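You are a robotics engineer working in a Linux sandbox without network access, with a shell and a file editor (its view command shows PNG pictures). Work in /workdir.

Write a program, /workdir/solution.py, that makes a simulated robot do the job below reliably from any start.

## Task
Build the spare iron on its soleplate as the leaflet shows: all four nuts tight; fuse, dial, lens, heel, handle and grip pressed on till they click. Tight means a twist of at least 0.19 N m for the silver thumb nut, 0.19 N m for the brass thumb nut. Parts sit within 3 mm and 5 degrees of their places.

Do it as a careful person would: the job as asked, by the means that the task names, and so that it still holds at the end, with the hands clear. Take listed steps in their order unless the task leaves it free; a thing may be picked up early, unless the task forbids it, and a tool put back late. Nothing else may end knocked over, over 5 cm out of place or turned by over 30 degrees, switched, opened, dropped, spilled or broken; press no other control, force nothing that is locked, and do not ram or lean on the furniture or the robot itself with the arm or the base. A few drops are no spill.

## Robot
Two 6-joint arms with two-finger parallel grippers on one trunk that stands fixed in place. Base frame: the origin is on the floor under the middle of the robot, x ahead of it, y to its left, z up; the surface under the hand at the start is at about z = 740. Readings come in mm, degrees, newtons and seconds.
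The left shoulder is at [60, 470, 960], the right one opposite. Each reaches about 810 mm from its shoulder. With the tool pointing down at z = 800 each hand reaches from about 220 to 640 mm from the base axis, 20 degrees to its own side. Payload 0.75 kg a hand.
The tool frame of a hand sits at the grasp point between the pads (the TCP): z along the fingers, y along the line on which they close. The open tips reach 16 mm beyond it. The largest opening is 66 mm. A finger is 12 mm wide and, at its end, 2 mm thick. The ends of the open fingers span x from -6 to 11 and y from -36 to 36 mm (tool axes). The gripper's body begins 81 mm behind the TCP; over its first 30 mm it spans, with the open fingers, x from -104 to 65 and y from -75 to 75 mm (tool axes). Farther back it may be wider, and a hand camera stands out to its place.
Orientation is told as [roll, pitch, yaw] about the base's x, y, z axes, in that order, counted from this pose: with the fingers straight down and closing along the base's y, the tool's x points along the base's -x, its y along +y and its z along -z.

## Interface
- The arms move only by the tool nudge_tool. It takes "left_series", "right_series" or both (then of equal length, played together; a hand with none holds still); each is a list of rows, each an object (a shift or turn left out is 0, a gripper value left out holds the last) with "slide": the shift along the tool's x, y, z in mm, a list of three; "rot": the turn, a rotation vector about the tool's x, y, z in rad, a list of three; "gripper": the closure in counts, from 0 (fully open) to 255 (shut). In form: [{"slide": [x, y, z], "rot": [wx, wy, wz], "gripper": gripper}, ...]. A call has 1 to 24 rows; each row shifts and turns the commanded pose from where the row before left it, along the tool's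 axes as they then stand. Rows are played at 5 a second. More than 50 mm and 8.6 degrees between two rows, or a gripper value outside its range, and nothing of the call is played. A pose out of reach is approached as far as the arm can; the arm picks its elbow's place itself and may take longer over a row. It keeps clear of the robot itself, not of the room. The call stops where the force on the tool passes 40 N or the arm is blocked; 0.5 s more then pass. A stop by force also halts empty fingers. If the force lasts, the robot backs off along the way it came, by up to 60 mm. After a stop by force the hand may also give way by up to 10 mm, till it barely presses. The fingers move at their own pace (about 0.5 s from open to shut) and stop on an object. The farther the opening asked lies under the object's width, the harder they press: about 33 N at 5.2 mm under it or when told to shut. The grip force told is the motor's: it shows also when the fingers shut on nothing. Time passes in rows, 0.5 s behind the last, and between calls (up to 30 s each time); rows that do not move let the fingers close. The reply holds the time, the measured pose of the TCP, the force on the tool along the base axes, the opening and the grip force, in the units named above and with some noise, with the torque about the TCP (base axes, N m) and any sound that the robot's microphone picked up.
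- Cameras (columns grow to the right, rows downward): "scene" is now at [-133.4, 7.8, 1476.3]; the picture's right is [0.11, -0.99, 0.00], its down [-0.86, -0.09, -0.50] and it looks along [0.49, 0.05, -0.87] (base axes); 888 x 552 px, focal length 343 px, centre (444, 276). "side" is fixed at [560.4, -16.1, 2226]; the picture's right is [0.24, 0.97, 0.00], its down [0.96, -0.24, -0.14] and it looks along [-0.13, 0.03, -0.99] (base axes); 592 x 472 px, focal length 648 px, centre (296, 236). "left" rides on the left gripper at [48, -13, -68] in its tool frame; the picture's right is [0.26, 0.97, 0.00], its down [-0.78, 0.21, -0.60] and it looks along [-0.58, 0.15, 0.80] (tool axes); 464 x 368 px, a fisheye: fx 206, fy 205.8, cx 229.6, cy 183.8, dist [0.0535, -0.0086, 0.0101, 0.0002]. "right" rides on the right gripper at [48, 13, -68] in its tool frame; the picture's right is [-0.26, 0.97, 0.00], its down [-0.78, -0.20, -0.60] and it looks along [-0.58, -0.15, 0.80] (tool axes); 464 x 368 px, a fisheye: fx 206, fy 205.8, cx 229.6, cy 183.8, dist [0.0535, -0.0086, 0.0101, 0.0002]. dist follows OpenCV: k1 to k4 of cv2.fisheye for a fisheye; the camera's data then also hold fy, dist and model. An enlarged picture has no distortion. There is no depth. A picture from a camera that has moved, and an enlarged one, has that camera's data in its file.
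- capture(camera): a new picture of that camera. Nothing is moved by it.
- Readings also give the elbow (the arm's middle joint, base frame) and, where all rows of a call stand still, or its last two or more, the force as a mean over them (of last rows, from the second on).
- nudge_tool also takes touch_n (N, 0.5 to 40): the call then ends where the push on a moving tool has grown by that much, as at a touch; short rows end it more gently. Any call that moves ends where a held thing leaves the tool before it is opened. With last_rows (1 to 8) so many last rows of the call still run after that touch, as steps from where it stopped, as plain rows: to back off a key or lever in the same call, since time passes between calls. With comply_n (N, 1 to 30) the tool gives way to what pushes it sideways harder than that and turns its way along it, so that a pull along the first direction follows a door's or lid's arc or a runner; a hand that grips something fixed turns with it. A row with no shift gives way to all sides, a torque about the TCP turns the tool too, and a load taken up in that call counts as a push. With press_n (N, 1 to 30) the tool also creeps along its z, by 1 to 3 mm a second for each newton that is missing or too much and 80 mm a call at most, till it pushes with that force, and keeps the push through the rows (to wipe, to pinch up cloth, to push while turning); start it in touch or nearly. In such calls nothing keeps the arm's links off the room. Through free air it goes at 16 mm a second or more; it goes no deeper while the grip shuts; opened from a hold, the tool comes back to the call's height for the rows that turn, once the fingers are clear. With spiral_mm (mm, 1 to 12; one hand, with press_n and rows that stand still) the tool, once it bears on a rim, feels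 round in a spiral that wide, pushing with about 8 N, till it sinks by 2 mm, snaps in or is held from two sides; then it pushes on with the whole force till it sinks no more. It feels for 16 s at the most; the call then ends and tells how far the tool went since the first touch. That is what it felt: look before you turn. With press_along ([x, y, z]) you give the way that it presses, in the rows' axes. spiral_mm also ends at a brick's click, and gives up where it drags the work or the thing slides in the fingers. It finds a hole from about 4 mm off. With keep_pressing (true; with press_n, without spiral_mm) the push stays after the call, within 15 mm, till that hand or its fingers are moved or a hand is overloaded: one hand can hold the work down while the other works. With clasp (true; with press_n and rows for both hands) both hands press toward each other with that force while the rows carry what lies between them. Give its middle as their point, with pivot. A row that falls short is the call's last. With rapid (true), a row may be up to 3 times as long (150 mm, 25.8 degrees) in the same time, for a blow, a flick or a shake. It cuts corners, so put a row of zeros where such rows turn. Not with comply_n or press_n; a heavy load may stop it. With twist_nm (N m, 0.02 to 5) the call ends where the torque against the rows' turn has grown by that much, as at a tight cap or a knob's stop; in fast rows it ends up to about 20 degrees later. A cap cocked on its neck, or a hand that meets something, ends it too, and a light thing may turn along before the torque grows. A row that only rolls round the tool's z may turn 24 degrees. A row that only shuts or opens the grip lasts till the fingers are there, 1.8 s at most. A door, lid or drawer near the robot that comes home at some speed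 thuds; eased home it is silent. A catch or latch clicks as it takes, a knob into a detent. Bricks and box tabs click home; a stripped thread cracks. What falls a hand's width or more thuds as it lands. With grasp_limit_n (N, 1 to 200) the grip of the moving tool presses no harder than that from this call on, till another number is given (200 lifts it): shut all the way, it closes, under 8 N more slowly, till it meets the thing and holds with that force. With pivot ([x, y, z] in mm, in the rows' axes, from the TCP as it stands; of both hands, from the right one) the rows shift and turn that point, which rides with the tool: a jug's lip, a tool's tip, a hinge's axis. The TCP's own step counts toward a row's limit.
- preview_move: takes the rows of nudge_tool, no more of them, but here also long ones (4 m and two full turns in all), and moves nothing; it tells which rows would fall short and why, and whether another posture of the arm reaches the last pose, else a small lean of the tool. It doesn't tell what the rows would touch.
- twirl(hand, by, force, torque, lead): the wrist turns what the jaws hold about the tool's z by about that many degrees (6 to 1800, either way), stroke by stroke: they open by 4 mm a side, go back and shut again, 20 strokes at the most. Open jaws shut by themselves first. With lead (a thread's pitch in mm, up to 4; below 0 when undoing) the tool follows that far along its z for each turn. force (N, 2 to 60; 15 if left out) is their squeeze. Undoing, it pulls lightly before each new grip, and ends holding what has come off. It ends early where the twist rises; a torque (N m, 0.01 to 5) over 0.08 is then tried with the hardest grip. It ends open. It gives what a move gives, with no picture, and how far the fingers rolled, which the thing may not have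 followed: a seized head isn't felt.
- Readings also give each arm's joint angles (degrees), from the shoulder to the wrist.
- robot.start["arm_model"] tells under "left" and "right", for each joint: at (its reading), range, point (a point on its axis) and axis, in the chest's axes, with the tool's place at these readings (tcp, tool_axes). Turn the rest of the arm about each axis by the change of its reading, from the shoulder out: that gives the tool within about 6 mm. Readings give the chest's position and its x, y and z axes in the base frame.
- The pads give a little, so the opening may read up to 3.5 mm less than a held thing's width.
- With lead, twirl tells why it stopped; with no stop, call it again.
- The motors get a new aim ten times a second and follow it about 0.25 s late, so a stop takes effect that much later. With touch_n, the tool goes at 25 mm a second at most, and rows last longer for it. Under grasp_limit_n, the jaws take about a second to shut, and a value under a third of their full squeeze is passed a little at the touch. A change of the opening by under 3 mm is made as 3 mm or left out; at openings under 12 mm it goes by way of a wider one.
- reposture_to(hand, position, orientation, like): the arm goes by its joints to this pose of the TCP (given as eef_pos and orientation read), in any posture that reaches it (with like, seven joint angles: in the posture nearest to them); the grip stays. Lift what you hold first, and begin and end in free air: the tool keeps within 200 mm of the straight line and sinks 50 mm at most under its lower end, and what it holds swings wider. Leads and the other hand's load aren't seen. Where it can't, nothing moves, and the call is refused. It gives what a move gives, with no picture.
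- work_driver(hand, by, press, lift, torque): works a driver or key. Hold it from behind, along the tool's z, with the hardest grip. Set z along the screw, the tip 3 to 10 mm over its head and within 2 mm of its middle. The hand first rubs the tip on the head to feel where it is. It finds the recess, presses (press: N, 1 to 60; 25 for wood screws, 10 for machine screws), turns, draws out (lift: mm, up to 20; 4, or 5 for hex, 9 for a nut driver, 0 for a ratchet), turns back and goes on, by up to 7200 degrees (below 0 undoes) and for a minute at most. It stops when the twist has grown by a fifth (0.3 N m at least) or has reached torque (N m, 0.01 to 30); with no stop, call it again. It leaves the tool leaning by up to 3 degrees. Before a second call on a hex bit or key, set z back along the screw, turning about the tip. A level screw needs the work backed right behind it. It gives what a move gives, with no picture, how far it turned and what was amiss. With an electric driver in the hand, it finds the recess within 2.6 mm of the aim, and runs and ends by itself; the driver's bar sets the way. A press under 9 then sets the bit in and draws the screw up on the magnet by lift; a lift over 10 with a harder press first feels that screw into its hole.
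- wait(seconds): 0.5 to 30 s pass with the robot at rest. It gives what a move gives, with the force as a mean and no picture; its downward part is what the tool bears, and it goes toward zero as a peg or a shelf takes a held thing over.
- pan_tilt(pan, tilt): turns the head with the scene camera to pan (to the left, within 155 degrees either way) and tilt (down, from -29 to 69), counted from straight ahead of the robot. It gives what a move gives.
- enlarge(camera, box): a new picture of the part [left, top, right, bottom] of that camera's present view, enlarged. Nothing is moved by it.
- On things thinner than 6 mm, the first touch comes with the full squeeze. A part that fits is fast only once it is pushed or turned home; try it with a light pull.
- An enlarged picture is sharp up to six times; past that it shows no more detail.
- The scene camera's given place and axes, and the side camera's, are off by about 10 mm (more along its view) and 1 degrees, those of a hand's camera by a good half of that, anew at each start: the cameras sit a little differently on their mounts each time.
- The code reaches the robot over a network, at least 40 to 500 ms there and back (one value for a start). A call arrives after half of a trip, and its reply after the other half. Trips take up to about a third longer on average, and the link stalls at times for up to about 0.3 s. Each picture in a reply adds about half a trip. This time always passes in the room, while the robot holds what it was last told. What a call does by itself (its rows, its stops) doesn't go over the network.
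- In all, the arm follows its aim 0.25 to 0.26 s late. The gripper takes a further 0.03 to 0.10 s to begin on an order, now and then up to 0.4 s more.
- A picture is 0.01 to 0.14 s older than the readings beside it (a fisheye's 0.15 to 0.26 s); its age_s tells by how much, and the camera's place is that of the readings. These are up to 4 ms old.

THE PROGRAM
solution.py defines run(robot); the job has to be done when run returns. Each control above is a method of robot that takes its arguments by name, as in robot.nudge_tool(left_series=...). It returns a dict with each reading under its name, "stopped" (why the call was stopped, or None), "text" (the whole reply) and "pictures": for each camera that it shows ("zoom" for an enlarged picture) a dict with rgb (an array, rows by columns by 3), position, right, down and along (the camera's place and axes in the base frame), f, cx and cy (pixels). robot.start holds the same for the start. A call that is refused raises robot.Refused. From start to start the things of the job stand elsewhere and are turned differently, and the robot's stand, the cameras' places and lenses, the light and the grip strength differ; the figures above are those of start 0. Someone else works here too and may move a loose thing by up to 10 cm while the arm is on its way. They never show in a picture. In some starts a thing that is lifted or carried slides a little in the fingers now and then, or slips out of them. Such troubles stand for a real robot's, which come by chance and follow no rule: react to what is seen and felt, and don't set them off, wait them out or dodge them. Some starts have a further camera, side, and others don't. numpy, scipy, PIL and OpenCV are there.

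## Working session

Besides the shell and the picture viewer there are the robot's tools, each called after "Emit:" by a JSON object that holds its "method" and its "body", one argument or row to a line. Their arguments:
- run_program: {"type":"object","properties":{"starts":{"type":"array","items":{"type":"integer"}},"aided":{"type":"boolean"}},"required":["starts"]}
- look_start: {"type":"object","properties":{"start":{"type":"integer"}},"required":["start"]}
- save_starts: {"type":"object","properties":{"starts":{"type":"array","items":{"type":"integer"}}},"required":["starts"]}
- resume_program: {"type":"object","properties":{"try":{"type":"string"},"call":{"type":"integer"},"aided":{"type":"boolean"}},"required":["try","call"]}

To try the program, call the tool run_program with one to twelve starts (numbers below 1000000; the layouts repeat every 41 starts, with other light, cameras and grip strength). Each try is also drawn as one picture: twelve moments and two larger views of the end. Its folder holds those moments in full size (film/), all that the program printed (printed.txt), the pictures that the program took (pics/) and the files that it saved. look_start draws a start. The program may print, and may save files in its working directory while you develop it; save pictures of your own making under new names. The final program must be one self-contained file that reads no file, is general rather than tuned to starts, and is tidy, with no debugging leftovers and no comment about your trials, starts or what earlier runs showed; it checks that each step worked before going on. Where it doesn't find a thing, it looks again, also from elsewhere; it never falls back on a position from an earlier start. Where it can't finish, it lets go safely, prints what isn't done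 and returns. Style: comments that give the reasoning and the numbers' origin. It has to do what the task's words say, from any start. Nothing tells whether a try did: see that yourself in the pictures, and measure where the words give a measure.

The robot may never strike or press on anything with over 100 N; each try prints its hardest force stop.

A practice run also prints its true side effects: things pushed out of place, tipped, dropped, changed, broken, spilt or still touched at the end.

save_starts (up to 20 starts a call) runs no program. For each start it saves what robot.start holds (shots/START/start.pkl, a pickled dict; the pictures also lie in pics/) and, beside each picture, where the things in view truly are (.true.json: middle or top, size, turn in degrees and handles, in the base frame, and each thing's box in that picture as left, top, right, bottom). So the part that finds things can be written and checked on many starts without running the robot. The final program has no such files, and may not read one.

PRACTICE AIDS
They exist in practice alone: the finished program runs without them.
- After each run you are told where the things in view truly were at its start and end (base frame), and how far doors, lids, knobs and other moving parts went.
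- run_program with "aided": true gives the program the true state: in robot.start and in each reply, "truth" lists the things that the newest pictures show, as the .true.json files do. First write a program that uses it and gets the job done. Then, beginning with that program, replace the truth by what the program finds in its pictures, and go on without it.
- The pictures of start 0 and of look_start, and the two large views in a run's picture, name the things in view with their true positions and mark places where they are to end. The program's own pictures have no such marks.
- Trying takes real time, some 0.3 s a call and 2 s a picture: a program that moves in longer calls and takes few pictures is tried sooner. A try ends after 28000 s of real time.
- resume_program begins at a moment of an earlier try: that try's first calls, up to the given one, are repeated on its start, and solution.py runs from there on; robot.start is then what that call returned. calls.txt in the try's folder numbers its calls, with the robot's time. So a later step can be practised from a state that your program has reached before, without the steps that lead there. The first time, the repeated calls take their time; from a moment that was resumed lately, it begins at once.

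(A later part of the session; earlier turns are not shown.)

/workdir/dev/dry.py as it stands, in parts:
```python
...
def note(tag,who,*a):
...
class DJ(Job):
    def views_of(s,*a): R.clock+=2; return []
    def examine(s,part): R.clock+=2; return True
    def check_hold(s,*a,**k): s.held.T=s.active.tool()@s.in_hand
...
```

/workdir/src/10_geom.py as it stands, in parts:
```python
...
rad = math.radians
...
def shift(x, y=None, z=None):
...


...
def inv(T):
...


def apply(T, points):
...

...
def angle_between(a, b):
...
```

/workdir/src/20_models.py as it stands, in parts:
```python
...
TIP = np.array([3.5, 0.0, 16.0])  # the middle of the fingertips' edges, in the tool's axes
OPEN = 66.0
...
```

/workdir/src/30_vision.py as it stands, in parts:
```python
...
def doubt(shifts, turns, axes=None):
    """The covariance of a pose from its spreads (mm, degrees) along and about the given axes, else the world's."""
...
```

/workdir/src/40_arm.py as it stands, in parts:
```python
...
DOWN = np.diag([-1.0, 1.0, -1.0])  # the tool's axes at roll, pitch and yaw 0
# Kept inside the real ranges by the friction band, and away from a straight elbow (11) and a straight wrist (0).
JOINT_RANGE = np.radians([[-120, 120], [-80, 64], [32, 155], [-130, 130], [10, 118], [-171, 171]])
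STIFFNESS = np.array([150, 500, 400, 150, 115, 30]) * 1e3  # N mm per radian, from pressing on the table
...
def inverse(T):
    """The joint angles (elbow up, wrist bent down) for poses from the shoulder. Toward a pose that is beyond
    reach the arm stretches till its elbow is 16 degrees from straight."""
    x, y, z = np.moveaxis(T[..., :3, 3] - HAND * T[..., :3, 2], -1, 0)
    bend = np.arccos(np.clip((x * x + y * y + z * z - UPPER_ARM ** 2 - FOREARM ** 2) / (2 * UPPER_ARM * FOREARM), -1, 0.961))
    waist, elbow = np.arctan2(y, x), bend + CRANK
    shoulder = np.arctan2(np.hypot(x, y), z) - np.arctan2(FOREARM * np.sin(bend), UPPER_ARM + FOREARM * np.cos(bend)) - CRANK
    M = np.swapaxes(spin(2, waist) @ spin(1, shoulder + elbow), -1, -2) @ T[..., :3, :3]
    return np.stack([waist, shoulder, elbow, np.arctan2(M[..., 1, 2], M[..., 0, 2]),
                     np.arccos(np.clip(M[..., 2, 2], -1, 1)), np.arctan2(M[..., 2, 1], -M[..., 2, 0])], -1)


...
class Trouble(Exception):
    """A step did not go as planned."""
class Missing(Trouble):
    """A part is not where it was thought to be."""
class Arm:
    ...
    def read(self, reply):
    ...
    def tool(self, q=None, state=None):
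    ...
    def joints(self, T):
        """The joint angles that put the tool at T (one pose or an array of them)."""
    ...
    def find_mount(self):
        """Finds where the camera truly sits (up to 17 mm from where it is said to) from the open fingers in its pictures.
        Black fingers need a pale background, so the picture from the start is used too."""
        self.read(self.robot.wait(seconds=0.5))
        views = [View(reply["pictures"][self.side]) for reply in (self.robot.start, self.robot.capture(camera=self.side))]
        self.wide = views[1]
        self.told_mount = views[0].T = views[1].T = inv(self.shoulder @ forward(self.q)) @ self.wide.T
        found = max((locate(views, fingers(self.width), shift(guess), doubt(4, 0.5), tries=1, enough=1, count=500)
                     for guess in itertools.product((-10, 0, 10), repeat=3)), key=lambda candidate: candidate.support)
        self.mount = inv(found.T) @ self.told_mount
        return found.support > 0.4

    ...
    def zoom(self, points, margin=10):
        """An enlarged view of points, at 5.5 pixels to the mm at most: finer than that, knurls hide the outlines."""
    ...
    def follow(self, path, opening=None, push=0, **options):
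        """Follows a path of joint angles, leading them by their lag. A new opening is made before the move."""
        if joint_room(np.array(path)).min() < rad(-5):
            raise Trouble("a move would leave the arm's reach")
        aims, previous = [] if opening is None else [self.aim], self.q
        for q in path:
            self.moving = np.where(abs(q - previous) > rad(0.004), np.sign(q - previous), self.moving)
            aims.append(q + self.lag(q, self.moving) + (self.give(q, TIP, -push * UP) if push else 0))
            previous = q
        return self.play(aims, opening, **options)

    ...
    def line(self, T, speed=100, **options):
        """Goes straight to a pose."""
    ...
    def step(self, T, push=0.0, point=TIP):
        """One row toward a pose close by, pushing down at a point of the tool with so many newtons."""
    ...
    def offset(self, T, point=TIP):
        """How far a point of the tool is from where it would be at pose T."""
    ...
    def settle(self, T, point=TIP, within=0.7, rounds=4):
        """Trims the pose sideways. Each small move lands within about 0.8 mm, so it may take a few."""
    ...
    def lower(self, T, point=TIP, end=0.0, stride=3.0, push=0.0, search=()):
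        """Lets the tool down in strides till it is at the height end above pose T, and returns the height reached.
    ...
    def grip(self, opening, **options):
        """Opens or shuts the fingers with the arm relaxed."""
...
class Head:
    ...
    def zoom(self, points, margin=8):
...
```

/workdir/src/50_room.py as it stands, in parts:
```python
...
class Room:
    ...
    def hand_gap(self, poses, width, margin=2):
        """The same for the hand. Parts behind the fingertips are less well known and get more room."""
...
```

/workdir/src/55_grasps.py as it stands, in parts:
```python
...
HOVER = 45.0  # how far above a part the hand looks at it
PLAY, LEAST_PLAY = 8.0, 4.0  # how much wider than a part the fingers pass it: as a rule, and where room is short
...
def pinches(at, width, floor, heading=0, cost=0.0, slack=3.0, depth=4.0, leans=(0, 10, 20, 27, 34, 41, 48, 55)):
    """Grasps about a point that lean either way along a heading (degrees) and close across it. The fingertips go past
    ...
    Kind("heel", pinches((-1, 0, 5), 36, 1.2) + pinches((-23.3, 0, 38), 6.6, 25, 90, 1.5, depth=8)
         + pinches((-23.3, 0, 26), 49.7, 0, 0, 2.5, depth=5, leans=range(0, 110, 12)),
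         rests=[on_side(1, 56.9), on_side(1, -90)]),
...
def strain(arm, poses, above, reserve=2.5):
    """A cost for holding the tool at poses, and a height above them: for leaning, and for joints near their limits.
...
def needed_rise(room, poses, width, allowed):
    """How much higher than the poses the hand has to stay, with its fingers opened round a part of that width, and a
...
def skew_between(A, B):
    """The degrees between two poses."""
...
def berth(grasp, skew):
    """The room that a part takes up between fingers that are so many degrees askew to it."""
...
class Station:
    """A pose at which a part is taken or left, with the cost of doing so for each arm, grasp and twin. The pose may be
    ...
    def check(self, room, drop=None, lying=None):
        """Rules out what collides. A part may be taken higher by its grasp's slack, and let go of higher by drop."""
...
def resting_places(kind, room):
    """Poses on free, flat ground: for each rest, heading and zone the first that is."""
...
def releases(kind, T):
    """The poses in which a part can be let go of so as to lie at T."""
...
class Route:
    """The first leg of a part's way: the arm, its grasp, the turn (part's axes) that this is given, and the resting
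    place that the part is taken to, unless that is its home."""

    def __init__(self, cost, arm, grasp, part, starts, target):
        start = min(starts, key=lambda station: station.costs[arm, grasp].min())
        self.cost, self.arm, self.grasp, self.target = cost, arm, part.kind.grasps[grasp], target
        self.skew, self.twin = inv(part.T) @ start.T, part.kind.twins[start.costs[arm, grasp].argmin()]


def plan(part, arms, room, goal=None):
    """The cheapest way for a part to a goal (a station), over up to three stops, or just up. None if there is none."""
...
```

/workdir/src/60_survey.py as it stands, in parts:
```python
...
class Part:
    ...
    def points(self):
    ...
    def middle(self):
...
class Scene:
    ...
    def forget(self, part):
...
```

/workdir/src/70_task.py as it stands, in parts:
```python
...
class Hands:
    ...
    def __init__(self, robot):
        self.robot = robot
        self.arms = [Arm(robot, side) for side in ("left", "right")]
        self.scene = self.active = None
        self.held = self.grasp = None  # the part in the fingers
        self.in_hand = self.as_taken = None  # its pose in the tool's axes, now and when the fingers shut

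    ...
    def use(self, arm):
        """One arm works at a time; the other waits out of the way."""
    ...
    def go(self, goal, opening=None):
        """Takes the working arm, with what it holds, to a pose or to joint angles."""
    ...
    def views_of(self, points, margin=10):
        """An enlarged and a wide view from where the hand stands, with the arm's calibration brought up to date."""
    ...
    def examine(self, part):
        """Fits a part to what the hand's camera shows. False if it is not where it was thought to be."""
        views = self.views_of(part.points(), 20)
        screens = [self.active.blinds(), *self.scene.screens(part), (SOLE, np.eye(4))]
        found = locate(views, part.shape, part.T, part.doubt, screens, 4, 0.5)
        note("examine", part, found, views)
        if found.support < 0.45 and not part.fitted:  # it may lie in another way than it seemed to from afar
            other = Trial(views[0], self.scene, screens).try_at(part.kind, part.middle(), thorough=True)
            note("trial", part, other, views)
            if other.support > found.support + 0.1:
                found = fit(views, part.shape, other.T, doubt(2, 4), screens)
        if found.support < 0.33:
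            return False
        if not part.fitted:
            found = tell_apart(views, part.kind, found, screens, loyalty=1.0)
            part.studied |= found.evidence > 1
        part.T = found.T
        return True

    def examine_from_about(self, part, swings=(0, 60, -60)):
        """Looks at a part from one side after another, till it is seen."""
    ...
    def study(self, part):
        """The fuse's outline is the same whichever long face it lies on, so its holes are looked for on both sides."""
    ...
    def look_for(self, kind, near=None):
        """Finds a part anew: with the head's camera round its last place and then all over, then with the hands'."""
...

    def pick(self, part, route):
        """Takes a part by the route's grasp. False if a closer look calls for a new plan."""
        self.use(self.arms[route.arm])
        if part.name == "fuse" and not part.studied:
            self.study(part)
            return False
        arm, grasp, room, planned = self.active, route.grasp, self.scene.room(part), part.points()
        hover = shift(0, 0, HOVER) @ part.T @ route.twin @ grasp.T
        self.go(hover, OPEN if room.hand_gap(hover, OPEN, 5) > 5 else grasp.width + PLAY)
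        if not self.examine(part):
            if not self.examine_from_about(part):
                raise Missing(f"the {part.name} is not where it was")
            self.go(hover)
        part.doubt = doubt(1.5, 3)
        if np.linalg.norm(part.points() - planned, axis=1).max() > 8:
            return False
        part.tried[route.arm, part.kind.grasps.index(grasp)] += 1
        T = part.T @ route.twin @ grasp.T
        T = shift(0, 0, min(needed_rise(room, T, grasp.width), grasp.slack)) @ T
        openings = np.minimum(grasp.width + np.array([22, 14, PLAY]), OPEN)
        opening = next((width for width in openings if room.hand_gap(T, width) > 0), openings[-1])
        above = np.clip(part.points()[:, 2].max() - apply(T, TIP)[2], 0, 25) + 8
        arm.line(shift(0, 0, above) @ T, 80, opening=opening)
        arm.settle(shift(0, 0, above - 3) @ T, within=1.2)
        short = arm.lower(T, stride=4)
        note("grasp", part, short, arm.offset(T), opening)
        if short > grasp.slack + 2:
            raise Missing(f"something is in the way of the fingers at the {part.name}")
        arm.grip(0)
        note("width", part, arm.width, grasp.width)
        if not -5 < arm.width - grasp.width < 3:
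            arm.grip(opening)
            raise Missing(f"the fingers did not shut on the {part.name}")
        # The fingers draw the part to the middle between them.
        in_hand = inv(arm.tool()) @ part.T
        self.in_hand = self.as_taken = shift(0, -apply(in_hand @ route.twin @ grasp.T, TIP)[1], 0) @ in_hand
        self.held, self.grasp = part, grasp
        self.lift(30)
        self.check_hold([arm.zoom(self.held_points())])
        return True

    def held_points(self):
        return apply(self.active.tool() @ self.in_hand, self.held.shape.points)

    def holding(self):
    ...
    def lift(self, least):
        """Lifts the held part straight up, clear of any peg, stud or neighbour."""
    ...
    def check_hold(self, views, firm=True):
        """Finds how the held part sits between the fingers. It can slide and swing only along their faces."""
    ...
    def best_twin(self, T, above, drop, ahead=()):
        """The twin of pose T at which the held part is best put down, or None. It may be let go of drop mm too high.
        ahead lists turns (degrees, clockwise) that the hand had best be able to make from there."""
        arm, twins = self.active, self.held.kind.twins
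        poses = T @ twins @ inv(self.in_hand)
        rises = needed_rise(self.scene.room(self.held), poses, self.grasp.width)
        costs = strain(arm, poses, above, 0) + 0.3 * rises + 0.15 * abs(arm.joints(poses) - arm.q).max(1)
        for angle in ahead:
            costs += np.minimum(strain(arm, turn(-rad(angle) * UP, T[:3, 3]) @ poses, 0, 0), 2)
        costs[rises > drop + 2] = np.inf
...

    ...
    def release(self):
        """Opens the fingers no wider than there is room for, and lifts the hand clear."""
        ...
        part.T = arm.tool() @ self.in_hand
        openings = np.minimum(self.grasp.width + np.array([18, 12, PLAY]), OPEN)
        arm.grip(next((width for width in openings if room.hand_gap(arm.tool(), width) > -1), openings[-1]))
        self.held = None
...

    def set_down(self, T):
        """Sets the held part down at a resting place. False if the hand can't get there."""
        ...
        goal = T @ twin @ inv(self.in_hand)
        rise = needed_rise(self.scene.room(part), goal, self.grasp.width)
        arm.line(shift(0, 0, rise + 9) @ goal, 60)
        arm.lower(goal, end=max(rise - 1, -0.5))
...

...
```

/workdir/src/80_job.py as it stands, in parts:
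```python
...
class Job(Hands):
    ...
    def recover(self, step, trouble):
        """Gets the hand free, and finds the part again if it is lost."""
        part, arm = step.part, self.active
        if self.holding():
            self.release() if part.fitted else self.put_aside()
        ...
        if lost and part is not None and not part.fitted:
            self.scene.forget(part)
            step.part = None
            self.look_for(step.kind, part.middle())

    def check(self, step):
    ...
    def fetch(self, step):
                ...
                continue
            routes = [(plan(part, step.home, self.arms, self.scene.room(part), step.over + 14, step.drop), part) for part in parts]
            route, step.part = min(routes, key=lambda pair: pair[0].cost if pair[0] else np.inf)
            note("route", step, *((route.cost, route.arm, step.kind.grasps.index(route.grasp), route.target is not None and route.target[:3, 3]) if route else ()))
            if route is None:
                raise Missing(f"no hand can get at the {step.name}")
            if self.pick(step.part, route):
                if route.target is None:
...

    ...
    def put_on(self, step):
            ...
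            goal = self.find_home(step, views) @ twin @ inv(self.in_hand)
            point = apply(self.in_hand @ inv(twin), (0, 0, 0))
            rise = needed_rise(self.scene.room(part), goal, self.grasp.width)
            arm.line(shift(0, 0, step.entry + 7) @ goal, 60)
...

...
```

```bash
cd /workdir; cat src/60_survey.py
```

```text
# ---------------------------------------------------------------------------------------------------------------------
# Finding the parts
# ---------------------------------------------------------------------------------------------------------------------

def plan_view(views, low, high, scale=1.7):
    """Joins views taken from one place into a picture that looks straight down, at scale pixels to a mm of table."""
    eye = views[0].T[:3, 3]
    xs, ys = np.arange(low[0], high[0], 1 / scale), np.arange(high[1], low[1], -1 / scale)
    rgb, seen = np.zeros((len(ys), len(xs), 3), np.uint8), np.zeros((len(ys), len(xs)), bool)
    for top in range(0, len(ys), 100):
        X, Y = np.meshgrid(xs, ys[top:top + 100])
        # The views differ only in what they crop and enlarge. They fade out toward their borders, hiding the seams.
        P = apply(inv(views[0].T), np.dstack([X, Y, 0 * X]))
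        total, weights = 0, 1e-6
        for view in views:
            p = view.pixels(P).astype(np.float32)
            fade = np.clip(np.minimum(p, view.size - 1 - p).min(2, keepdims=True) / 40, 0, 1)
            total, weights = total + fade * cv2.remap(view.rgb, p, None, cv2.INTER_CUBIC), weights + fade
        rgb[top:top + 100], seen[top:top + 100] = np.rint(total / weights), weights[..., 0] > 0.1
    joined = View({"rgb": rgb, "position": eye, "right": (1, 0, 0), "down": (0, -1, 0), "along": (0, 0, -1), "f": scale * eye[2],
                   "cx": (eye[0] - xs[0]) * scale + 0.5, "cy": (ys[0] - eye[1]) * scale + 0.5}, views[0].gains)
    joined.seen = seen
    return joined


def spot_evidence(views, kind, T, screens):
    """Adds up how much darker than their surroundings a part's spots are. Each that is not counts against."""
    evidence = 0.0
    for view, (spot, radius) in itertools.product(views, kind.spots):
        S = T @ spot
        if S[:3, 2] @ unit(view.T[:3, 3] - S[:3, 3]) > 0.2 and not screened(view, apply(inv(view.T), [S[:3, 3]]), screens)[0]:
            inner, outer = (view.colours(view.project(apply(S, ring(circle(r, n=12), 0)))[None])[0]
                            for r in (0.55 * radius, 1.3 * radius + 1))
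            inner, outer = np.percentile(inner, 25, axis=0), np.median(outer, 0)  # light may fall into one side of a hole
            evidence += np.clip(((outer - inner) / (outer + 15)).max(), 0, 0.4) / 0.2 - 1
    return evidence


def tell_apart(views, kind, found, screens, loyalty=0.0):
    """Chooses by the part's spots between a fitted pose and its doubles. Where no spot shows, loyalty speaks for the
    pose as it was, and after that most parts stand upright."""
    fits = []
    for double in sorted(kind.doubles, key=lambda D: -spot_evidence(views, kind, found.T @ D, screens))[:4]:
        other = fit(views, kind.shape, found.T @ double, doubt(1.5, 3), screens, (4, 3))
        other.evidence = spot_evidence(views, kind, other.T, screens)
        liking = 0.5 * (other.T[2, 2] > 0.7) + loyalty * np.allclose(double, np.eye(4))
        fits.append((0.3 * other.merit + other.evidence + liking, other))
    return max(fits, key=lambda pair: pair[0])[1] if fits else found


class Part:
    """A part at pose T, as seen from a place. Near an edge of the ground it may be tilted, and higher or lower along
    the line of sight."""

    def __init__(self, kind, T, ground, eye):
        self.kind, self.name, self.shape, self.T = kind, kind.name, kind.shape, T
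        self.doubt = doubt((2.5, 2.5, 0.7), (2, 2, 6))
        if not ground.is_flat(self.points(), 8):
            sight = np.append(4 * unit(eye - self.middle()), np.zeros(3))
            self.doubt = doubt((2.5, 2.5, 1), 7) + np.outer(sight, sight)
        self.fitted = False  # whether it is on its guides
        self.studied = False  # whether it is known on which side its holes are
        self.tried = np.zeros((2, len(kind.grasps)))  # how often each arm has tried each grasp, where the part lies now

    def points(self):
        return apply(self.T, self.shape.points)

    def middle(self):
        return apply(self.T, self.shape.middle)


class Trial:
    """Fits parts to a view without knowing how they lie."""
    SURE, LIKELY = 0.55, 0.36  # shares of a part's edges; chance fits reach about 0.3

    def __init__(self, view, scene, screens):
        self.view, self.scene, self.screens = view, scene, list(screens)

    def seated(self, shape, T):
        """Slides a pose along the line of sight to the lowest place at which the part does not sink into the ground."""
        points, ground = apply(T, shape.cloud(shape.radius // 12 + 2)), self.scene.ground
        ray = apply(T, shape.middle) - self.view.T[:3, 3]
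        rise = -points[:, 2].min()
        for _ in range(24):
            moved = points + ray * rise / ray[2]
            sunk = (ground.bottom(moved, 2) - moved[:, 2]).max()
            if sunk < 0.3:
                break
            rise += min(sunk, 4)
        return shift(ray * rise / ray[2]) @ T

    def poses_at(self, kind, at, tilt):
        """Poses worth trying at a point: each way to lie at each heading, or upright and tilted to eight sides."""
        shape = kind.shape
        leans = [turn(rad(angle) * np.array([math.cos(a), math.sin(a), 0])) for a in np.arange(8) * math.pi / 4
                 for angle in ((14,) if shape.radius > 25 else (20, 38))] if tilt else [np.eye(4)]
        for rest in kind.rests[:1] if tilt else kind.rests:
            spun = (kind.round or len(kind.doubles) > 4) and abs(rest[2, 2]) > 0.99
            stride = (10 if shape.radius > 40 else 15) * (2 if tilt else 1)
            for heading, lean in itertools.product([0] if spun else range(0, 360, stride), leans):
                yield self.seated(shape, shift(at) @ lean @ rot_z(rad(heading)) @ pose(rest[:3, :3]) @ shift(-shape.middle))
        post = self.scene.boards[1] @ shift(HEEL_POST)
        if kind.name == "heel" and angle_between(post[:3, 3] - self.view.T[:3, 3], at - self.view.T[:3, 3]) < 60 / self.distance(at):
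            yield from (post @ rot_z(rad(heading)) for heading in range(0, 360, 10))

    def distance(self, at):
        return np.linalg.norm(at - self.view.T[:3, 3])

    def best_of(self, shape, poses):
        """Slides each pose's outline over the view, and fits the eight that lie best."""
        view, tried = self.view, []
        for T in poses:
            edges, middle = Edges(view, shape, T, self.screens[:1], 140), apply(T, shape.middle)
            per_mm = view.f[0] / (middle - view.T[:3, 3]).dot(view.T[:3, 2])
            large = shape.radius * per_mm > 60
            if len(edges) > 15:
                for score, slid in edges.best_shifts((0.6 * shape.radius + 6) * per_mm, *((3.0, 2) if large else (1.5, 1)), keep=2):
                    tried.append((score, large, shift(view.on_level(view.project(middle) + slid, middle[2]) - middle) @ T))
        fits = [fit([view], shape, T, doubt((4, 4, 1), 8), self.screens, (9, 5, 3) if large else (4, 3))
                for _, large, T in sorted(tried, key=lambda entry: -entry[0])[:8]]
        for found in fits:
            found.merit += 0.4 * (found.T[2, 2] > 0.7)  # most parts stand upright
        return max(fits, key=lambda candidate: candidate.merit, default=Fit(np.eye(4)))

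    def try_at(self, kind, at, thorough=False):
        """The best fit of a kind of part near a point. A small part on uneven ground is also tried tilted."""
        view, shape = self.view, kind.shape
        best = self.best_of(shape, self.poses_at(kind, at, False))
        uneven = not self.scene.ground.is_flat(apply(best.T, shape.points), 3)
        if uneven and (thorough or best.support > self.LIKELY and shape.radius < 25):
            best = max(best, self.best_of(shape, self.poses_at(kind, at, True)), key=lambda candidate: candidate.merit)
        if best.support > self.LIKELY and shape.radius > 40:  # it may have locked onto the wrong edge of a thin wall
            found = locate([view], shape, self.seated(shape, best.T), doubt((2, 2, 1), 2), self.screens, 3, 0.8)
            best = max(best, found, key=lambda candidate: candidate.support)
        return tell_apart([view], kind, best, self.screens) if best.support > self.LIKELY else best


class Search(Trial):
    """Looks for parts in a plan view: their outlines are tried where their paint stands out from the ground."""
    SHRINK = 2

    def __init__(self, view, scene, blinds=()):
        super().__init__(view, scene, [*blinds, *scene.screens()])
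        self.per_mm = view.f[0] / view.T[2, 3] / self.SHRINK
        self.colours = np.ascontiguousarray(view.smooth[::self.SHRINK, ::self.SHRINK])
        top, jig, wood, self.taken = np.zeros((4, *self.colours.shape[:2]), np.float32)
        self.cover(top, box(*TABLE, -1, 0), np.eye(4), 1, 0)
        top = cv2.erode(top * view.seen[::self.SHRINK, ::self.SHRINK], np.ones((7, 7)))
        self.cover(jig, JIG + SOLE, np.eye(4), 1)
        for shape, T in zip(BOARDS + RACKS, scene.boards * 2):
            self.cover(wood, shape, T, 1, 0)
        for shape, T in [(LEAFLET, scene.leaflet), *((part.shape, part.T) for part in scene.parts), *blinds]:
            self.cover(self.taken, shape, T, 1, 8 if shape is LEAFLET else 2)
        # The edges of the furniture and of known parts must not speak for another part.
        view.novel = cv2.erode(view.seen.astype(np.float32), np.ones((9, 9)))
        view.novel *= cv2.resize(1 - 0.8 * cv2.erode(self.taken, np.ones((5, 5))), view.size.tolist())
        for shape, T in (*zip(BOARDS + RACKS + PEGS, scene.boards * 3), (JIG + SOLE, np.eye(4)), (box(*TABLE, -25, 0), np.eye(4))):
            for p in Edges(view, shape, T, count=3000).p:
                cv2.circle(view.novel, np.rint(p).astype(int), 3, 0.3, -1)
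        # On a board, whatever is not wood stands out. On the bare table it takes a tint, a lighter grey, or sharp
        # edges that run in several directions, unlike those of a shadow.
        grey, tint = self.colours.mean(2), np.linalg.norm(chroma(self.colours), axis=2)
        bare = top * (1 - jig) * (1 - wood) * (1 - self.taken) * (tint < 0.06) + 1e-4
        size = (int(45 * self.per_mm),) * 2
        lighter = grey * cv2.blur(bare, size) / cv2.blur((grey + 1) * bare, size) - 1
        self.odd = np.maximum.reduce([tint / 0.05 - 1, lighter / 0.08 - 1, self.corners(grey)]).clip(0, 1)
        self.odd = np.where(wood > 0, 1 - self.like(WOOD, 0.5), self.odd) * top * (1 - 0.6 * jig) * (1 - self.taken)

    def corners(self, grey):
        """From 0 to 0.7, how strongly edges that stand out from the picture's grain run in several directions."""
        detail = np.log(grey + 20) - np.log(cv2.GaussianBlur(grey, (0, 0), 1.5) + 20)
        gx, gy = (cv2.Sobel(detail, cv2.CV_32F, dx, 1 - dx, scale=0.125) for dx in (1, 0))
        power = gx * gx + gy * gy + 1e-12
        grain = cv2.medianBlur((np.sqrt(power) * 5000).clip(0, 255).astype(np.uint8), 51) / np.float32(5000)
        strength = (np.sqrt(power) / (0.003 + 2.5 * grain) - 1).clip(0, 1)
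        strength *= (self.view.novel[::self.SHRINK, ::self.SHRINK] == 1) * (1 - self.taken)
        whole, c, s = (cv2.GaussianBlur(strength * a, (0, 0), 5 * self.per_mm)
                       for a in (1, (gx * gx - gy * gy) / power, 2 * gx * gy / power))
        return np.minimum(4 * (whole - np.hypot(c, s)), 0.7)

    def like(self, paint, strict):
        return likeness(self.colours, (np.array(paint) * (1, 1, strict, 1, 1)).astype(np.float32))

    def cover(self, image, shape, T, value, grow=2):
        """Fills a shape's silhouette, and so many pixels round it, in one of the shrunk images."""
        corners = np.rint(self.view.project(apply(T, shape.triangles)) / self.SHRINK).clip(-3e4, 3e4).astype(np.int32)
        for triangle in corners:
            cv2.fillConvexPoly(image, triangle, value)
        cv2.polylines(image, list(corners), True, value, 2 * grow + 1)

    def leads(self, kind, count):
        """Points at which a part of this kind may lie, the likeliest first."""
        paint = kind.shape.paints[0]
        like = self.like(paint, 0.4 if paint[2] < 0.2 else 0.7) * self.odd
        radius = kind.shape.radius * self.per_mm
        score = cv2.GaussianBlur(like, (0, 0), 0.4 * radius) - 0.5 * cv2.blur(like, (int(4 * radius),) * 2)
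        for _ in range(count):
            y, x = np.unravel_index(score.argmax(), score.shape)
            if score[y, x] < 0.03:
                return
            yield self.view.on_level(np.array([x, y], float) * self.SHRINK, 15)
            cv2.circle(score, (int(x), int(y)), int(min(radius + 9 * self.per_mm, 40 * self.per_mm)), -1, -1)

    def filling(self, kind, T):
        """How much of a part's silhouette stands out from the ground, and is not taken by another part."""
        x, y = np.rint(self.view.project(apply(T, kind.shape.cloud(4.0))) / self.SHRINK).astype(int).T
        return self.odd[y.clip(0, len(self.odd) - 1), x.clip(0, self.odd.shape[1] - 1)].mean()

    def accept(self, kind, found):
        part = Part(kind, self.seated(kind.shape, found.T), self.scene.ground, self.view.T[:3, 3])
        part.found = found; part.fill = self.filling(kind, found.T)  # DEV
        self.scene.parts.append(part)
        self.screens.append((part.shape, part.T))
        self.cover(self.odd, part.shape, part.T, 0)

    def find(self, kinds):
        """Looks for a part of each of the kinds, and returns the kinds of those that it did not find.

        Plain cases are settled first, in the order given. That leaves fewer leads for the rest, which are then tried
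        tilted too, and of those the best fits win.
        """
        left, fits = list(kinds), []
        for thorough in (False, True):
            for kind in dict.fromkeys(left):
                for at in self.leads(kind, 4 + left.count(kind)):
                    found = self.try_at(kind, at, thorough)
                    if found.support > self.SURE and self.filling(kind, found.T) > 0.3:
                        self.accept(kind, found)
                        left.remove(kind)
                        if kind not in left:
                            break
                    elif found.support > self.LIKELY and not self.scene.refuted(kind, found.T):
                        fits.append((kind, found))
        for kind, found in sorted(fits, key=lambda pair: -pair[1].support * min(self.filling(pair[0], pair[1].T), 0.5)):
            if kind in left and self.filling(kind, found.T) > 0.15:
                self.accept(kind, found)
                left.remove(kind)
        return left


class Scene:
    """What stands where on the table."""
    WHOLE = np.array([-610, -240]), np.array([610, 390])

    def __init__(self, head, kinds):
        self.head, self.parts, self.forgotten = head, [], []
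        head.find_bench()
        view = self.overview(*self.WHOLE)
        # The boards are loose, and may have been pushed askew. Each piece is fitted to the picture, then the camera to all.
        self.boards = [np.eye(4), np.eye(4)]
        for _ in range(3):
            jig, *boards = (locate([view], shape, T, doubt((4, 4, 0.01), (0.001, 0.001, 1.5)), tries=4, enough=0.6).T
                            for shape, T in zip((JIG + SOLE, *BOARDS), (np.eye(4), *self.boards)))
            self.boards = [inv(jig) @ T for T in boards]
            self.bench = sum((shape.moved(T) for shape, T in zip(BOARDS, self.boards)), JIG + SOLE)
            found = fit([view], self.bench, jig, doubt(4, 0.4), count=1500)
            view.T, head.wide.T = inv(found.T) @ view.T, inv(found.T) @ head.wide.T
        leaflets = [shift(0, 182, 0) @ rot_z(rad(heading)) for heading in range(-9, 10, 3)]
        for stray in ((30, 12, 0.1), (2, 2, 0.1)):  # its printed frame, 8 mm inside its edge, can be taken for that edge
            self.leaflet = max((locate([head.wide, view], LEAFLET, T, doubt(stray, (0.1, 0.1, 2)), tries=1, enough=0.6)
                                for T in leaflets), key=lambda candidate: candidate.support).T
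            leaflets = [self.leaflet @ shift(x, y, 0) for x in (-8, 0, 8) for y in (-5, 0, 5)]
        self.ground = Room([(JIG + SOLE, np.eye(4)), *zip(BOARDS + RACKS, self.boards * 2)])
        self.fixed = Room([(TRAYS, np.eye(4)), (LEAFLET, self.leaflet), *zip(PEGS, self.boards)], self.ground)
        self.unseen = Search(view, self).find(kinds)

    def overview(self, low, high):
        """A plan view of a part of the table, from enlarged tiles of the head camera's picture."""
        wide, width = self.head.wide, 160  # 5.5 times enlarged
        grid = np.dstack(np.meshgrid(*np.linspace(low, high, 40).T, [0])).reshape(-1, 3)
        p = np.clip(wide.project(grid), 0, wide.size)
        tile = wide.size * width / wide.size[0]
        tiles = []
        for y in spread_over(p[:, 1], tile[1]):
            row = p[abs(p[:, 1] - y) < tile[1] / 2 + 3]
            tiles += [self.head.enlarge(np.array([x, y]), width) for x in spread_over(row[:, 0], tile[0])]
        return plan_view(tiles, low, high)

    def forget(self, part):
        self.parts.remove(part)
        self.forgotten.append(part)

    def refuted(self, kind, T):
        """Whether such a part has already been sought there in vain."""
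        return any(part.kind is kind and np.linalg.norm(part.middle() - apply(T, kind.shape.middle)) < 6 for part in self.forgotten)

    def room(self, *without):
        return Room([(part.shape, part.T) for part in self.parts if part not in without], self.fixed)

    def screens(self, without=None):
        return [(part.shape, part.T) for part in self.parts if part is not without] + list(zip(RACKS, self.boards))


def spread_over(values, width, overlap=6):
    """The middles of as few overlapping stretches of that width as cover the values."""
    low, high = values.min(), values.max()
    count = math.ceil((high - low - overlap) / (width - overlap))
    return np.linspace(low + width / 2, high - width / 2, count) if count > 1 else [(low + high) / 2]
```

```bash
cd /workdir; cat src/25_parts.py
```

```text
def boat(rear, tip, half_width):
    return hull(rear, tip, np.array([0.922, 1, 0.921, 0.615, 0.02]) * half_width)


def plate(thickness):
    holes = (STUDS[0], 0), (STUDS[1], 0)
    return (prism(hull(-67, 69.8, (27.9, 28.3, 27.2, 20.3, 1.2)), 0, thickness)
            + rims(4.6, thickness, *holes) + rims(4.6, 0, *holes, facing=-1))


def bored(radius, height, bore):
    return lathe([(radius, 0), (radius, height)]) + rims(bore, height, (0, 0)) + rims(bore, 0, (0, 0), facing=-1)


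def bar(inset=0.0):
    """The outline that the handle and the grip share."""
    nose = [(49.3 - inset - (16.2 - inset) * (1 - math.sin(a)), (16.2 - inset) * math.cos(a))
            for a in np.radians([0, 23, 46, 69, 88])]
    return mirrored([(-103.1 + inset, 11 - inset), (-101.1 + inset, 15 - inset), (-96.1 + inset, 17 - inset),
                     (-60, 17.35 - inset), (-23, 15.35 - inset), (10, 16.3 - inset), *nose])


POCKET = rectangle(-26.5, 6.5, -19.3, 19.3), rectangle(-23.5, 3.5, -16.6, 16.6)
RIDGE = hull(-99.7, 82.9, (25, 26, 25.8, 24.1, 17.2, 0.5))
LEG = [(18.7, 0), (18.2, 13), (16.2, 20), (14.5, 28), (15.5, 42.6)]
SCREWS = rims(2.8, 9.4, (-7, -9), (-7, 0), (-7, 9)).moved(rot_y(rad(90)))
SHAPES = {
    "element": plate(4).painted(BROWN),
    "insulator": plate(4).painted(WHITE),
    "pressure plate": (plate(8) + loft(ring(POCKET[0], 8), ring(POCKET[0], 13.6), ring(POCKET[1], 13.6),
                                       ring(POCKET[1], 8), tube=True)).painted(CHARCOAL),
    "silver nut": bored(12.35, 11, 4.3).painted(SILVER),
    "terminal block": ((box(-9, 9, -24, 24, 0, 14) + rims(3, 14, (0, -18), (0, 18))
                        + rims(3, 0, (0, -18), (0, 18), facing=-1)).painted(WHITE)
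                       + (peg(2, 14, 19.7, 0, -6, 0.8) + peg(2, 14, 19.7, 0, 6, 0.8)
                          + SCREWS + SCREWS.moved(rot_z(math.pi))).painted(BRASS)),
    "thermostat": (box(-12.8, 12.8, -15.9, 15.9, 0, 15.8).painted(BLUE) + prism(circle(5.4, n=12), 15.8, 18).painted(SILVER)
                   + peg(3, 18, 41).painted(BRASS)),
    "spacer": bored(8, 17, 3.5).painted(WHITE),
    "fuse": (box(-6.85, 6.85, -11.85, 11.85, 0.1, 13.9) + rims(2.5, 0, (0, -6), (0, 6), facing=-1)).painted(RED),
    "skirt": loft(ring(boat(-101.5, 100, 52.2), 0), ring(boat(-101.1, 100.3, 51.7), 12.5), ring(boat(-99.7, 95.9, 50.45), 25),
                  ring(boat(-95.7, 89.1, 46.45), 25), ring(boat(-95.4, 89.8, 46.6), 0), tube=True).painted(TEAL),
    "hood": (loft(ring(boat(-100.7, 95.7, 50), 0), ring(boat(-100, 90.4, 45.2), 8), ring(boat(-99.8, 87, 37), 12.4),
                  ring(boat(-99.6, 82.8, 26), 13.2), crease=50) + prism(RIDGE, 13.2, 29)
             + rims(3.55, 29, (STUDS[0], 0), (STUDS[1], 0)) + rims(4.65, 29, (-10, 0))
             + peg(4, 29, 38, -85.1) + peg(2.5, 29, 35.5, 62.3)).painted(CREAM),
    "brass nut": bored(12.35, 11, 3.3).painted(BRASS),
    "heel": (prism(mirrored([(-47.5, 45.1), (-35.2, 46.7), (15.5, 27.3), (43.3, 20.8), (49.6, 14.7)]), 20, 26.6)
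             .moved(rot_y(rad(-90))) + box(-20, 11, -18, 18, 0, 9) + rims(4.5, 9, (0, 0))
             + rims(4.5, 0, (0, 0), facing=-1)).painted(TEAL),
    "lens": (lathe([(7, 0), (7, 8), (5.6, 11.9), (3.2, 13)], n=20, crease=50) + rims(3, 0, (0, 0), facing=-1)).painted(ORANGE),
    "dial": (lathe([(19.7, 0), (19.7, 12)], n=32) + rims(2, 12, (10.8, 0)) + rims(3.4, 0, (0, 0), facing=-1)
             + rims(1.1, 12, (0, -10.8), (-9.4, 0), (-12.2, 0), (-2.9, 10.8), (0, 10.8), (2.9, 10.8))).painted(CREAM),
    "handle": (prism(bar(), 42.6, 50.2) + lathe(LEG, STUDS[0], 0, 16, crease=50) + lathe(LEG, STUDS[1], 0, 16, crease=50)
               + peg(2.9, 50.2, 55.4, -66.1) + peg(2.9, 50.2, 55.4, 18.9)).painted(CREAM),
    "grip": loft(ring(bar(-0.15), 0), ring(bar(0.1), 5.2), ring(bar(3.9), 10), ring(bar(10), 12), crease=55).painted(TEAL),
}
# Holes and dots (a pose whose z faces out, and a radius) by which to tell poses whose outlines are alike.
SPOTS = {"fuse": [(shift(0, y, 0) @ rot_x(math.pi), 2.5) for y in (-6, 6)],
         "lens": [(rot_x(math.pi), 3)],
         "dial": [(shift(x, y, 12), 1.1) for x, y in ((0, -10.8), (-9.4, 0), (-12.2, 0), (-2.9, 10.8), (0, 10.8), (2.9, 10.8))]}
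```

```bash
cd /workdir; python3 - <<'EOF'
import re
def sub(f,a,b,n=1):
    s=open(f).read(); assert s.count(a)>=1,(f,a); open(f,'w').write(s.replace(a,b) if n==0 else s.replace(a,b,n))
A='src/40_arm.py'
sub(A,'''# Kept inside the real ranges by the friction band, and away from a straight elbow (11) and a straight wrist (0).
JOINT_RANGE = np.radians([[-120, 120], [-80, 64], [32, 155], [-130, 130], [10, 118], [-171, 171]])''',
'''# A little inside the real ranges (the shoulder's ends at 70), and away from a straight elbow (11) and wrist (0).
JOINT_RANGE = np.radians([[-120, 120], [-80, 69], [28, 155], [-130, 130], [7, 120], [-171, 171]])''')
sub(A,'reach the arm stretches till its elbow is 16 degrees from straight','reach the arm stretches till its elbow is 14 degrees from straight')
sub(A,'-1, 0.961))','-1, 0.97))')
sub(A,'< rad(-5):','< rad(-3.5):')
sub(A,'(up to 17 mm from','(up to 20 mm from')
G='src/55_grasps.py'
sub(G,'''    """The first leg of a part's way: the arm, its grasp, the turn (part's axes) that this is given, and the resting
    place that the part is taken to, unless that is its home."""
''','''    """The first leg of a part's way: the arm, its grasp, the turn that the shutting fingers give the part, the tool's
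    pose in the part's axes after that, and the resting place that the part is taken to, unless that is its home."""
''')
sub(G,'''        self.skew, self.twin = inv(part.T) @ start.T, part.kind.twins[start.costs[arm, grasp].argmin()]
''','''        self.skew, self.width = inv(part.T) @ start.T, berth(self.grasp, start.skew)
        self.hold = part.kind.twins[start.costs[arm, grasp].argmin()] @ self.grasp.T
''')
sub(G,'''         + pinches((-23.3, 0, 26), 49.7, 0, 0, 2.5, depth=5, leans=range(0, 110, 12)),''',
'''         + [grasp for z, width, cost in ((26, 49.7, 2.5), (15, 55, 3))
            for grasp in pinches((-23.3, 0, z), width, -20, 0, cost, depth=5, leans=range(0, 140, 12))],''')
T='src/70_task.py'
sub(T,'''        self.held = self.grasp = None  # the part in the fingers
''','''        self.handled = None  # the part last reached for
        self.held = self.grasp = None  # the part in the fingers
''')
sub(T,'''        part.T = found.T
        return True
''','''        part.T, part.examined = found.T, True
        return True
''')
s=open(T).read()
a=s.index('    def pick('); b=s.index('    def held_points(')
s=s[:a]+'''    def pick(self, part, route):
        """Takes a part by the route's grasp. False if a closer look calls for a new plan."""
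        self.use(self.arms[route.arm])
        self.handled = part
        if part.name == "fuse" and not part.studied:
            self.study(part)
            return False
        arm, grasp, room, planned = self.active, route.grasp, self.scene.room(part), part.T
        hover = shift(0, 0, HOVER) @ part.T @ route.skew @ route.hold
        self.go(hover, OPEN if room.hand_gap(hover, OPEN, 5) > 5 else route.width + PLAY)
        if not self.examine(part):
            if not self.examine_from_about(part):
                raise Missing(f"the {part.name} is not where it was")
            self.go(hover)
        part.doubt = doubt(1.5, 3)
        if np.linalg.norm(part.points() - apply(planned, part.shape.points), axis=1).max() > 8 or skew_between(planned, part.T) > 12:
            return False
        part.tried[route.arm, part.kind.grasps.index(grasp)] += 1
        T = part.T @ route.skew @ route.hold
        T = shift(0, 0, min(needed_rise(room, T, route.width, grasp.slack)[0], grasp.slack)) @ T
        openings = np.minimum(route.width + np.array([22, 14, PLAY, LEAST_PLAY]), OPEN)
        opening = next((width for width in openings if room.hand_gap(T, width) > 0), openings[-1])
        above = np.clip(part.points()[:, 2].max() - apply(T, TIP)[2], 0, 25) + 8
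        arm.line(shift(0, 0, above) @ T, 80, opening=opening)
        arm.settle(shift(0, 0, above - 3) @ T, within=1.2 if opening > route.width + PLAY else 0.7)
        short = arm.lower(T, end=-0.5, stride=4)
        note("grasp", part, short, arm.offset(T), opening, np.degrees(arm.q))
        if short > grasp.slack + 2:
            raise Missing(f"something is in the way of the fingers at the {part.name}")
        arm.grip(0)
        note("width", part, arm.width, grasp.width)
        if not -5 < arm.width - grasp.width < 3:
            arm.grip(opening)
            raise Missing(f"the fingers did not shut on the {part.name}")
        # The fingers draw the part to the middle between them.
        in_hand = inv(arm.tool()) @ part.T @ route.skew
        self.in_hand = self.as_taken = shift(0, -apply(in_hand @ route.hold, TIP)[1], 0) @ in_hand
        self.held, self.grasp = part, grasp
        self.lift(30)
        self.check_hold([arm.zoom(self.held_points())])
        return True

'''+s[b:]
open(T,'w').write(s)
sub(T,'''        rises = needed_rise(self.scene.room(self.held), poses, self.grasp.width)
        costs = strain(arm, poses, above, 0) + 0.3 * rises + 0.15 * abs(arm.joints(poses) - arm.q).max(1)
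''','''        rises, costs = needed_rise(self.scene.room(self.held), poses, self.grasp.width, drop)
        costs = costs + strain(arm, poses, above, 0) + 0.15 * abs(arm.joints(poses) - arm.q).max(1)
''')
sub(T,'np.array([18, 12, PLAY])','np.array([18, 12, PLAY, LEAST_PLAY])')
s=open(T).read()
a=s.index('    def set_down(')
s=s[:a]+'''    def set_down(self, rest):
        """Sets the held part down at a resting place. False if the hand can't get there."""
        arm, part = self.active, self.held
        for T in releases(part.kind, rest):
            twin = self.best_twin(T, HOVER, 3)
            if twin is not None:
                break
        else:
            return False
        self.go(shift(0, 0, 20) @ T @ twin @ inv(self.in_hand))
        self.check_hold(self.views_of(self.held_points()), firm=False)
        goal = T @ twin @ inv(self.in_hand)
        rise = needed_rise(self.scene.room(part), goal, self.grasp.width, 3)[0]
        arm.line(shift(0, 0, rise + 9) @ goal, 60)
        arm.lower(goal, end=max(rise - 1, -0.5))
        self.release()
        part.T, part.doubt = rest @ twin, doubt((2, 2, 0.4), (1, 1, 5))
        part.tried[:] = 0
        return True

    def put_aside(self, shun=None):
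        """Sets the held part down on the nearest free ground (but well away from a part to shun), turned as little as
        may be, to be taken anew."""
        arm, part = self.active, self.held
        self.lift(0)
        here = arm.tool() @ self.in_hand

        def effort(T):
            tilt = min(angle_between(here[2, :3], up) for up in (T @ part.kind.twins)[:, 2, :3])
            near = shun is not None and np.linalg.norm(T[:3, 3] - shun.middle()) < part.shape.radius + shun.shape.radius + 60
            return np.linalg.norm(T[:2, 3] - here[:2, 3]) + 300 * tilt + 1000 * near

        if not any(self.set_down(T) for T in sorted(resting_places(part.kind, self.scene.room(part)), key=effort)):
            raise Trouble(f"there is no place to set the {part.name} down")

    def make_way(self, part, goal):
        """For a part that no hand can take: has a closer look, or else moves the neighbour that is in the way."""
        self.handled = part
        if not part.examined:
            self.use(self.arms[int(part.middle()[0] > 0)])
            if not self.examine_from_about(part):
                raise Missing(f"the {part.name} is not where it was")
            return
        loose = [other for other in self.scene.parts if other is not part and not other.fitted]
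        for other in sorted(loose, key=lambda other: np.linalg.norm(other.points() - part.middle(), axis=1).min())[:4]:
            route = plan(part, self.arms, self.scene.room(part, other), goal) and plan(other, self.arms, self.scene.room(other))
            if route:
                note("make way", other)
                if self.pick(other, route):
                    self.put_aside(part)
                return
        raise Missing(f"no hand can get at the {part.name}")
'''
open(T,'w').write(s)
sub('src/60_survey.py','''        self.studied = False  # whether it is known''','''        self.examined = False  # whether a hand's camera has seen it
        self.studied = False  # whether it is known''')
J='src/80_job.py'
sub(J,'''        part, arm = step.part, self.active
        if self.holding():''','''        part, arm = self.handled, self.active
        if self.holding():''')
sub(J,'''            self.scene.forget(part)
            step.part = None
            self.look_for(step.kind, part.middle())
''','''            self.scene.forget(part)
            self.handled = None
            self.look_for(part.kind, part.middle())
''')
sub(J,'''            routes = [(plan(part, step.home, self.arms, self.scene.room(part), step.over + 14, step.drop), part) for part in parts]
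''','''            goal = Station(step.kind, step.home, self.arms, step.over + 14).check(self.scene.room(*parts), step.drop)
            routes = [(plan(part, self.arms, self.scene.room(part), goal), part) for part in parts]
''')
sub(J,'''                raise Missing(f"no hand can get at the {step.name}")
            if self.pick(step.part, route):''','''                self.make_way(step.part, goal)
            elif self.pick(step.part, route):''')
sub(J,'''            rise = needed_rise(self.scene.room(part), goal, self.grasp.width)
''','''            rise = needed_rise(self.scene.room(part), goal, self.grasp.width, step.drop)[0]
''')
sub(J,'''            point = apply(self.in_hand @ inv(twin), (0, 0, 0))
''','''            point = apply(self.in_hand @ inv(twin), (0, 0, 0))  # the place on the tool that is to meet the guide
''')
EOF
export OMP_NUM_THREADS=1 OPENBLAS_NUM_THREADS=1
sed -i 's/def examine(s,part): R.clock+=2; return True/def examine(s,part): R.clock+=2; part.examined=True; return True/' dev/dry.py
(python3 dev/why.py $(seq 0 19) > /tmp/w1.txt 2>&1 & python3 dev/why.py $(seq 20 39) > /tmp/w2.txt 2>&1; wait); cat /tmp/w1.txt /tmp/w2.txt
```

```text
1 heel c9.0 s0 7s
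2 pressu c8.5 s0 0s
5 heel c9.0 s0 7s; NO lens at [ 454. -101.    7.] d323 up [0. 0. 1.] start 0/40 goal 68/68
6 heel c9.0 s0 7s
7 NO heel at [297. 251.  17.] d739 up [-0.8  0.   0.5] start 0/0 goal 71/94
11 NO heel at [297. 275.  17.] d747 up [-0.9 -0.   0.5] start 0/0 goal 37/53
14 thermo c4.0 s15 1s
16 heel c11.4 s0 2s
17 heel c9.0 s0 6s
21 pressu c9.3 s0 0s
25 pressu c7.0 s0 0s
26 pressu c8.2 s0 0s
29 pressu c7.0 s0 0s
31 heel c9.0 s0 7s
32 lens c6.0 s30 1s
34 heel c11.1 s0 2s
35 skirt c5.8 s15 0s; heel c11.7 s15 8s
36 NO heel at [286. 217.  17.] d660 up [-0.8  0.   0.6] start 0/0 goal 45/70
37 NO terminal block at [-136.  104.    9.] d669 up [-1.   0.  -0.1] start 0/0 goal 33/72; fuse c4.1 s30 1s
```

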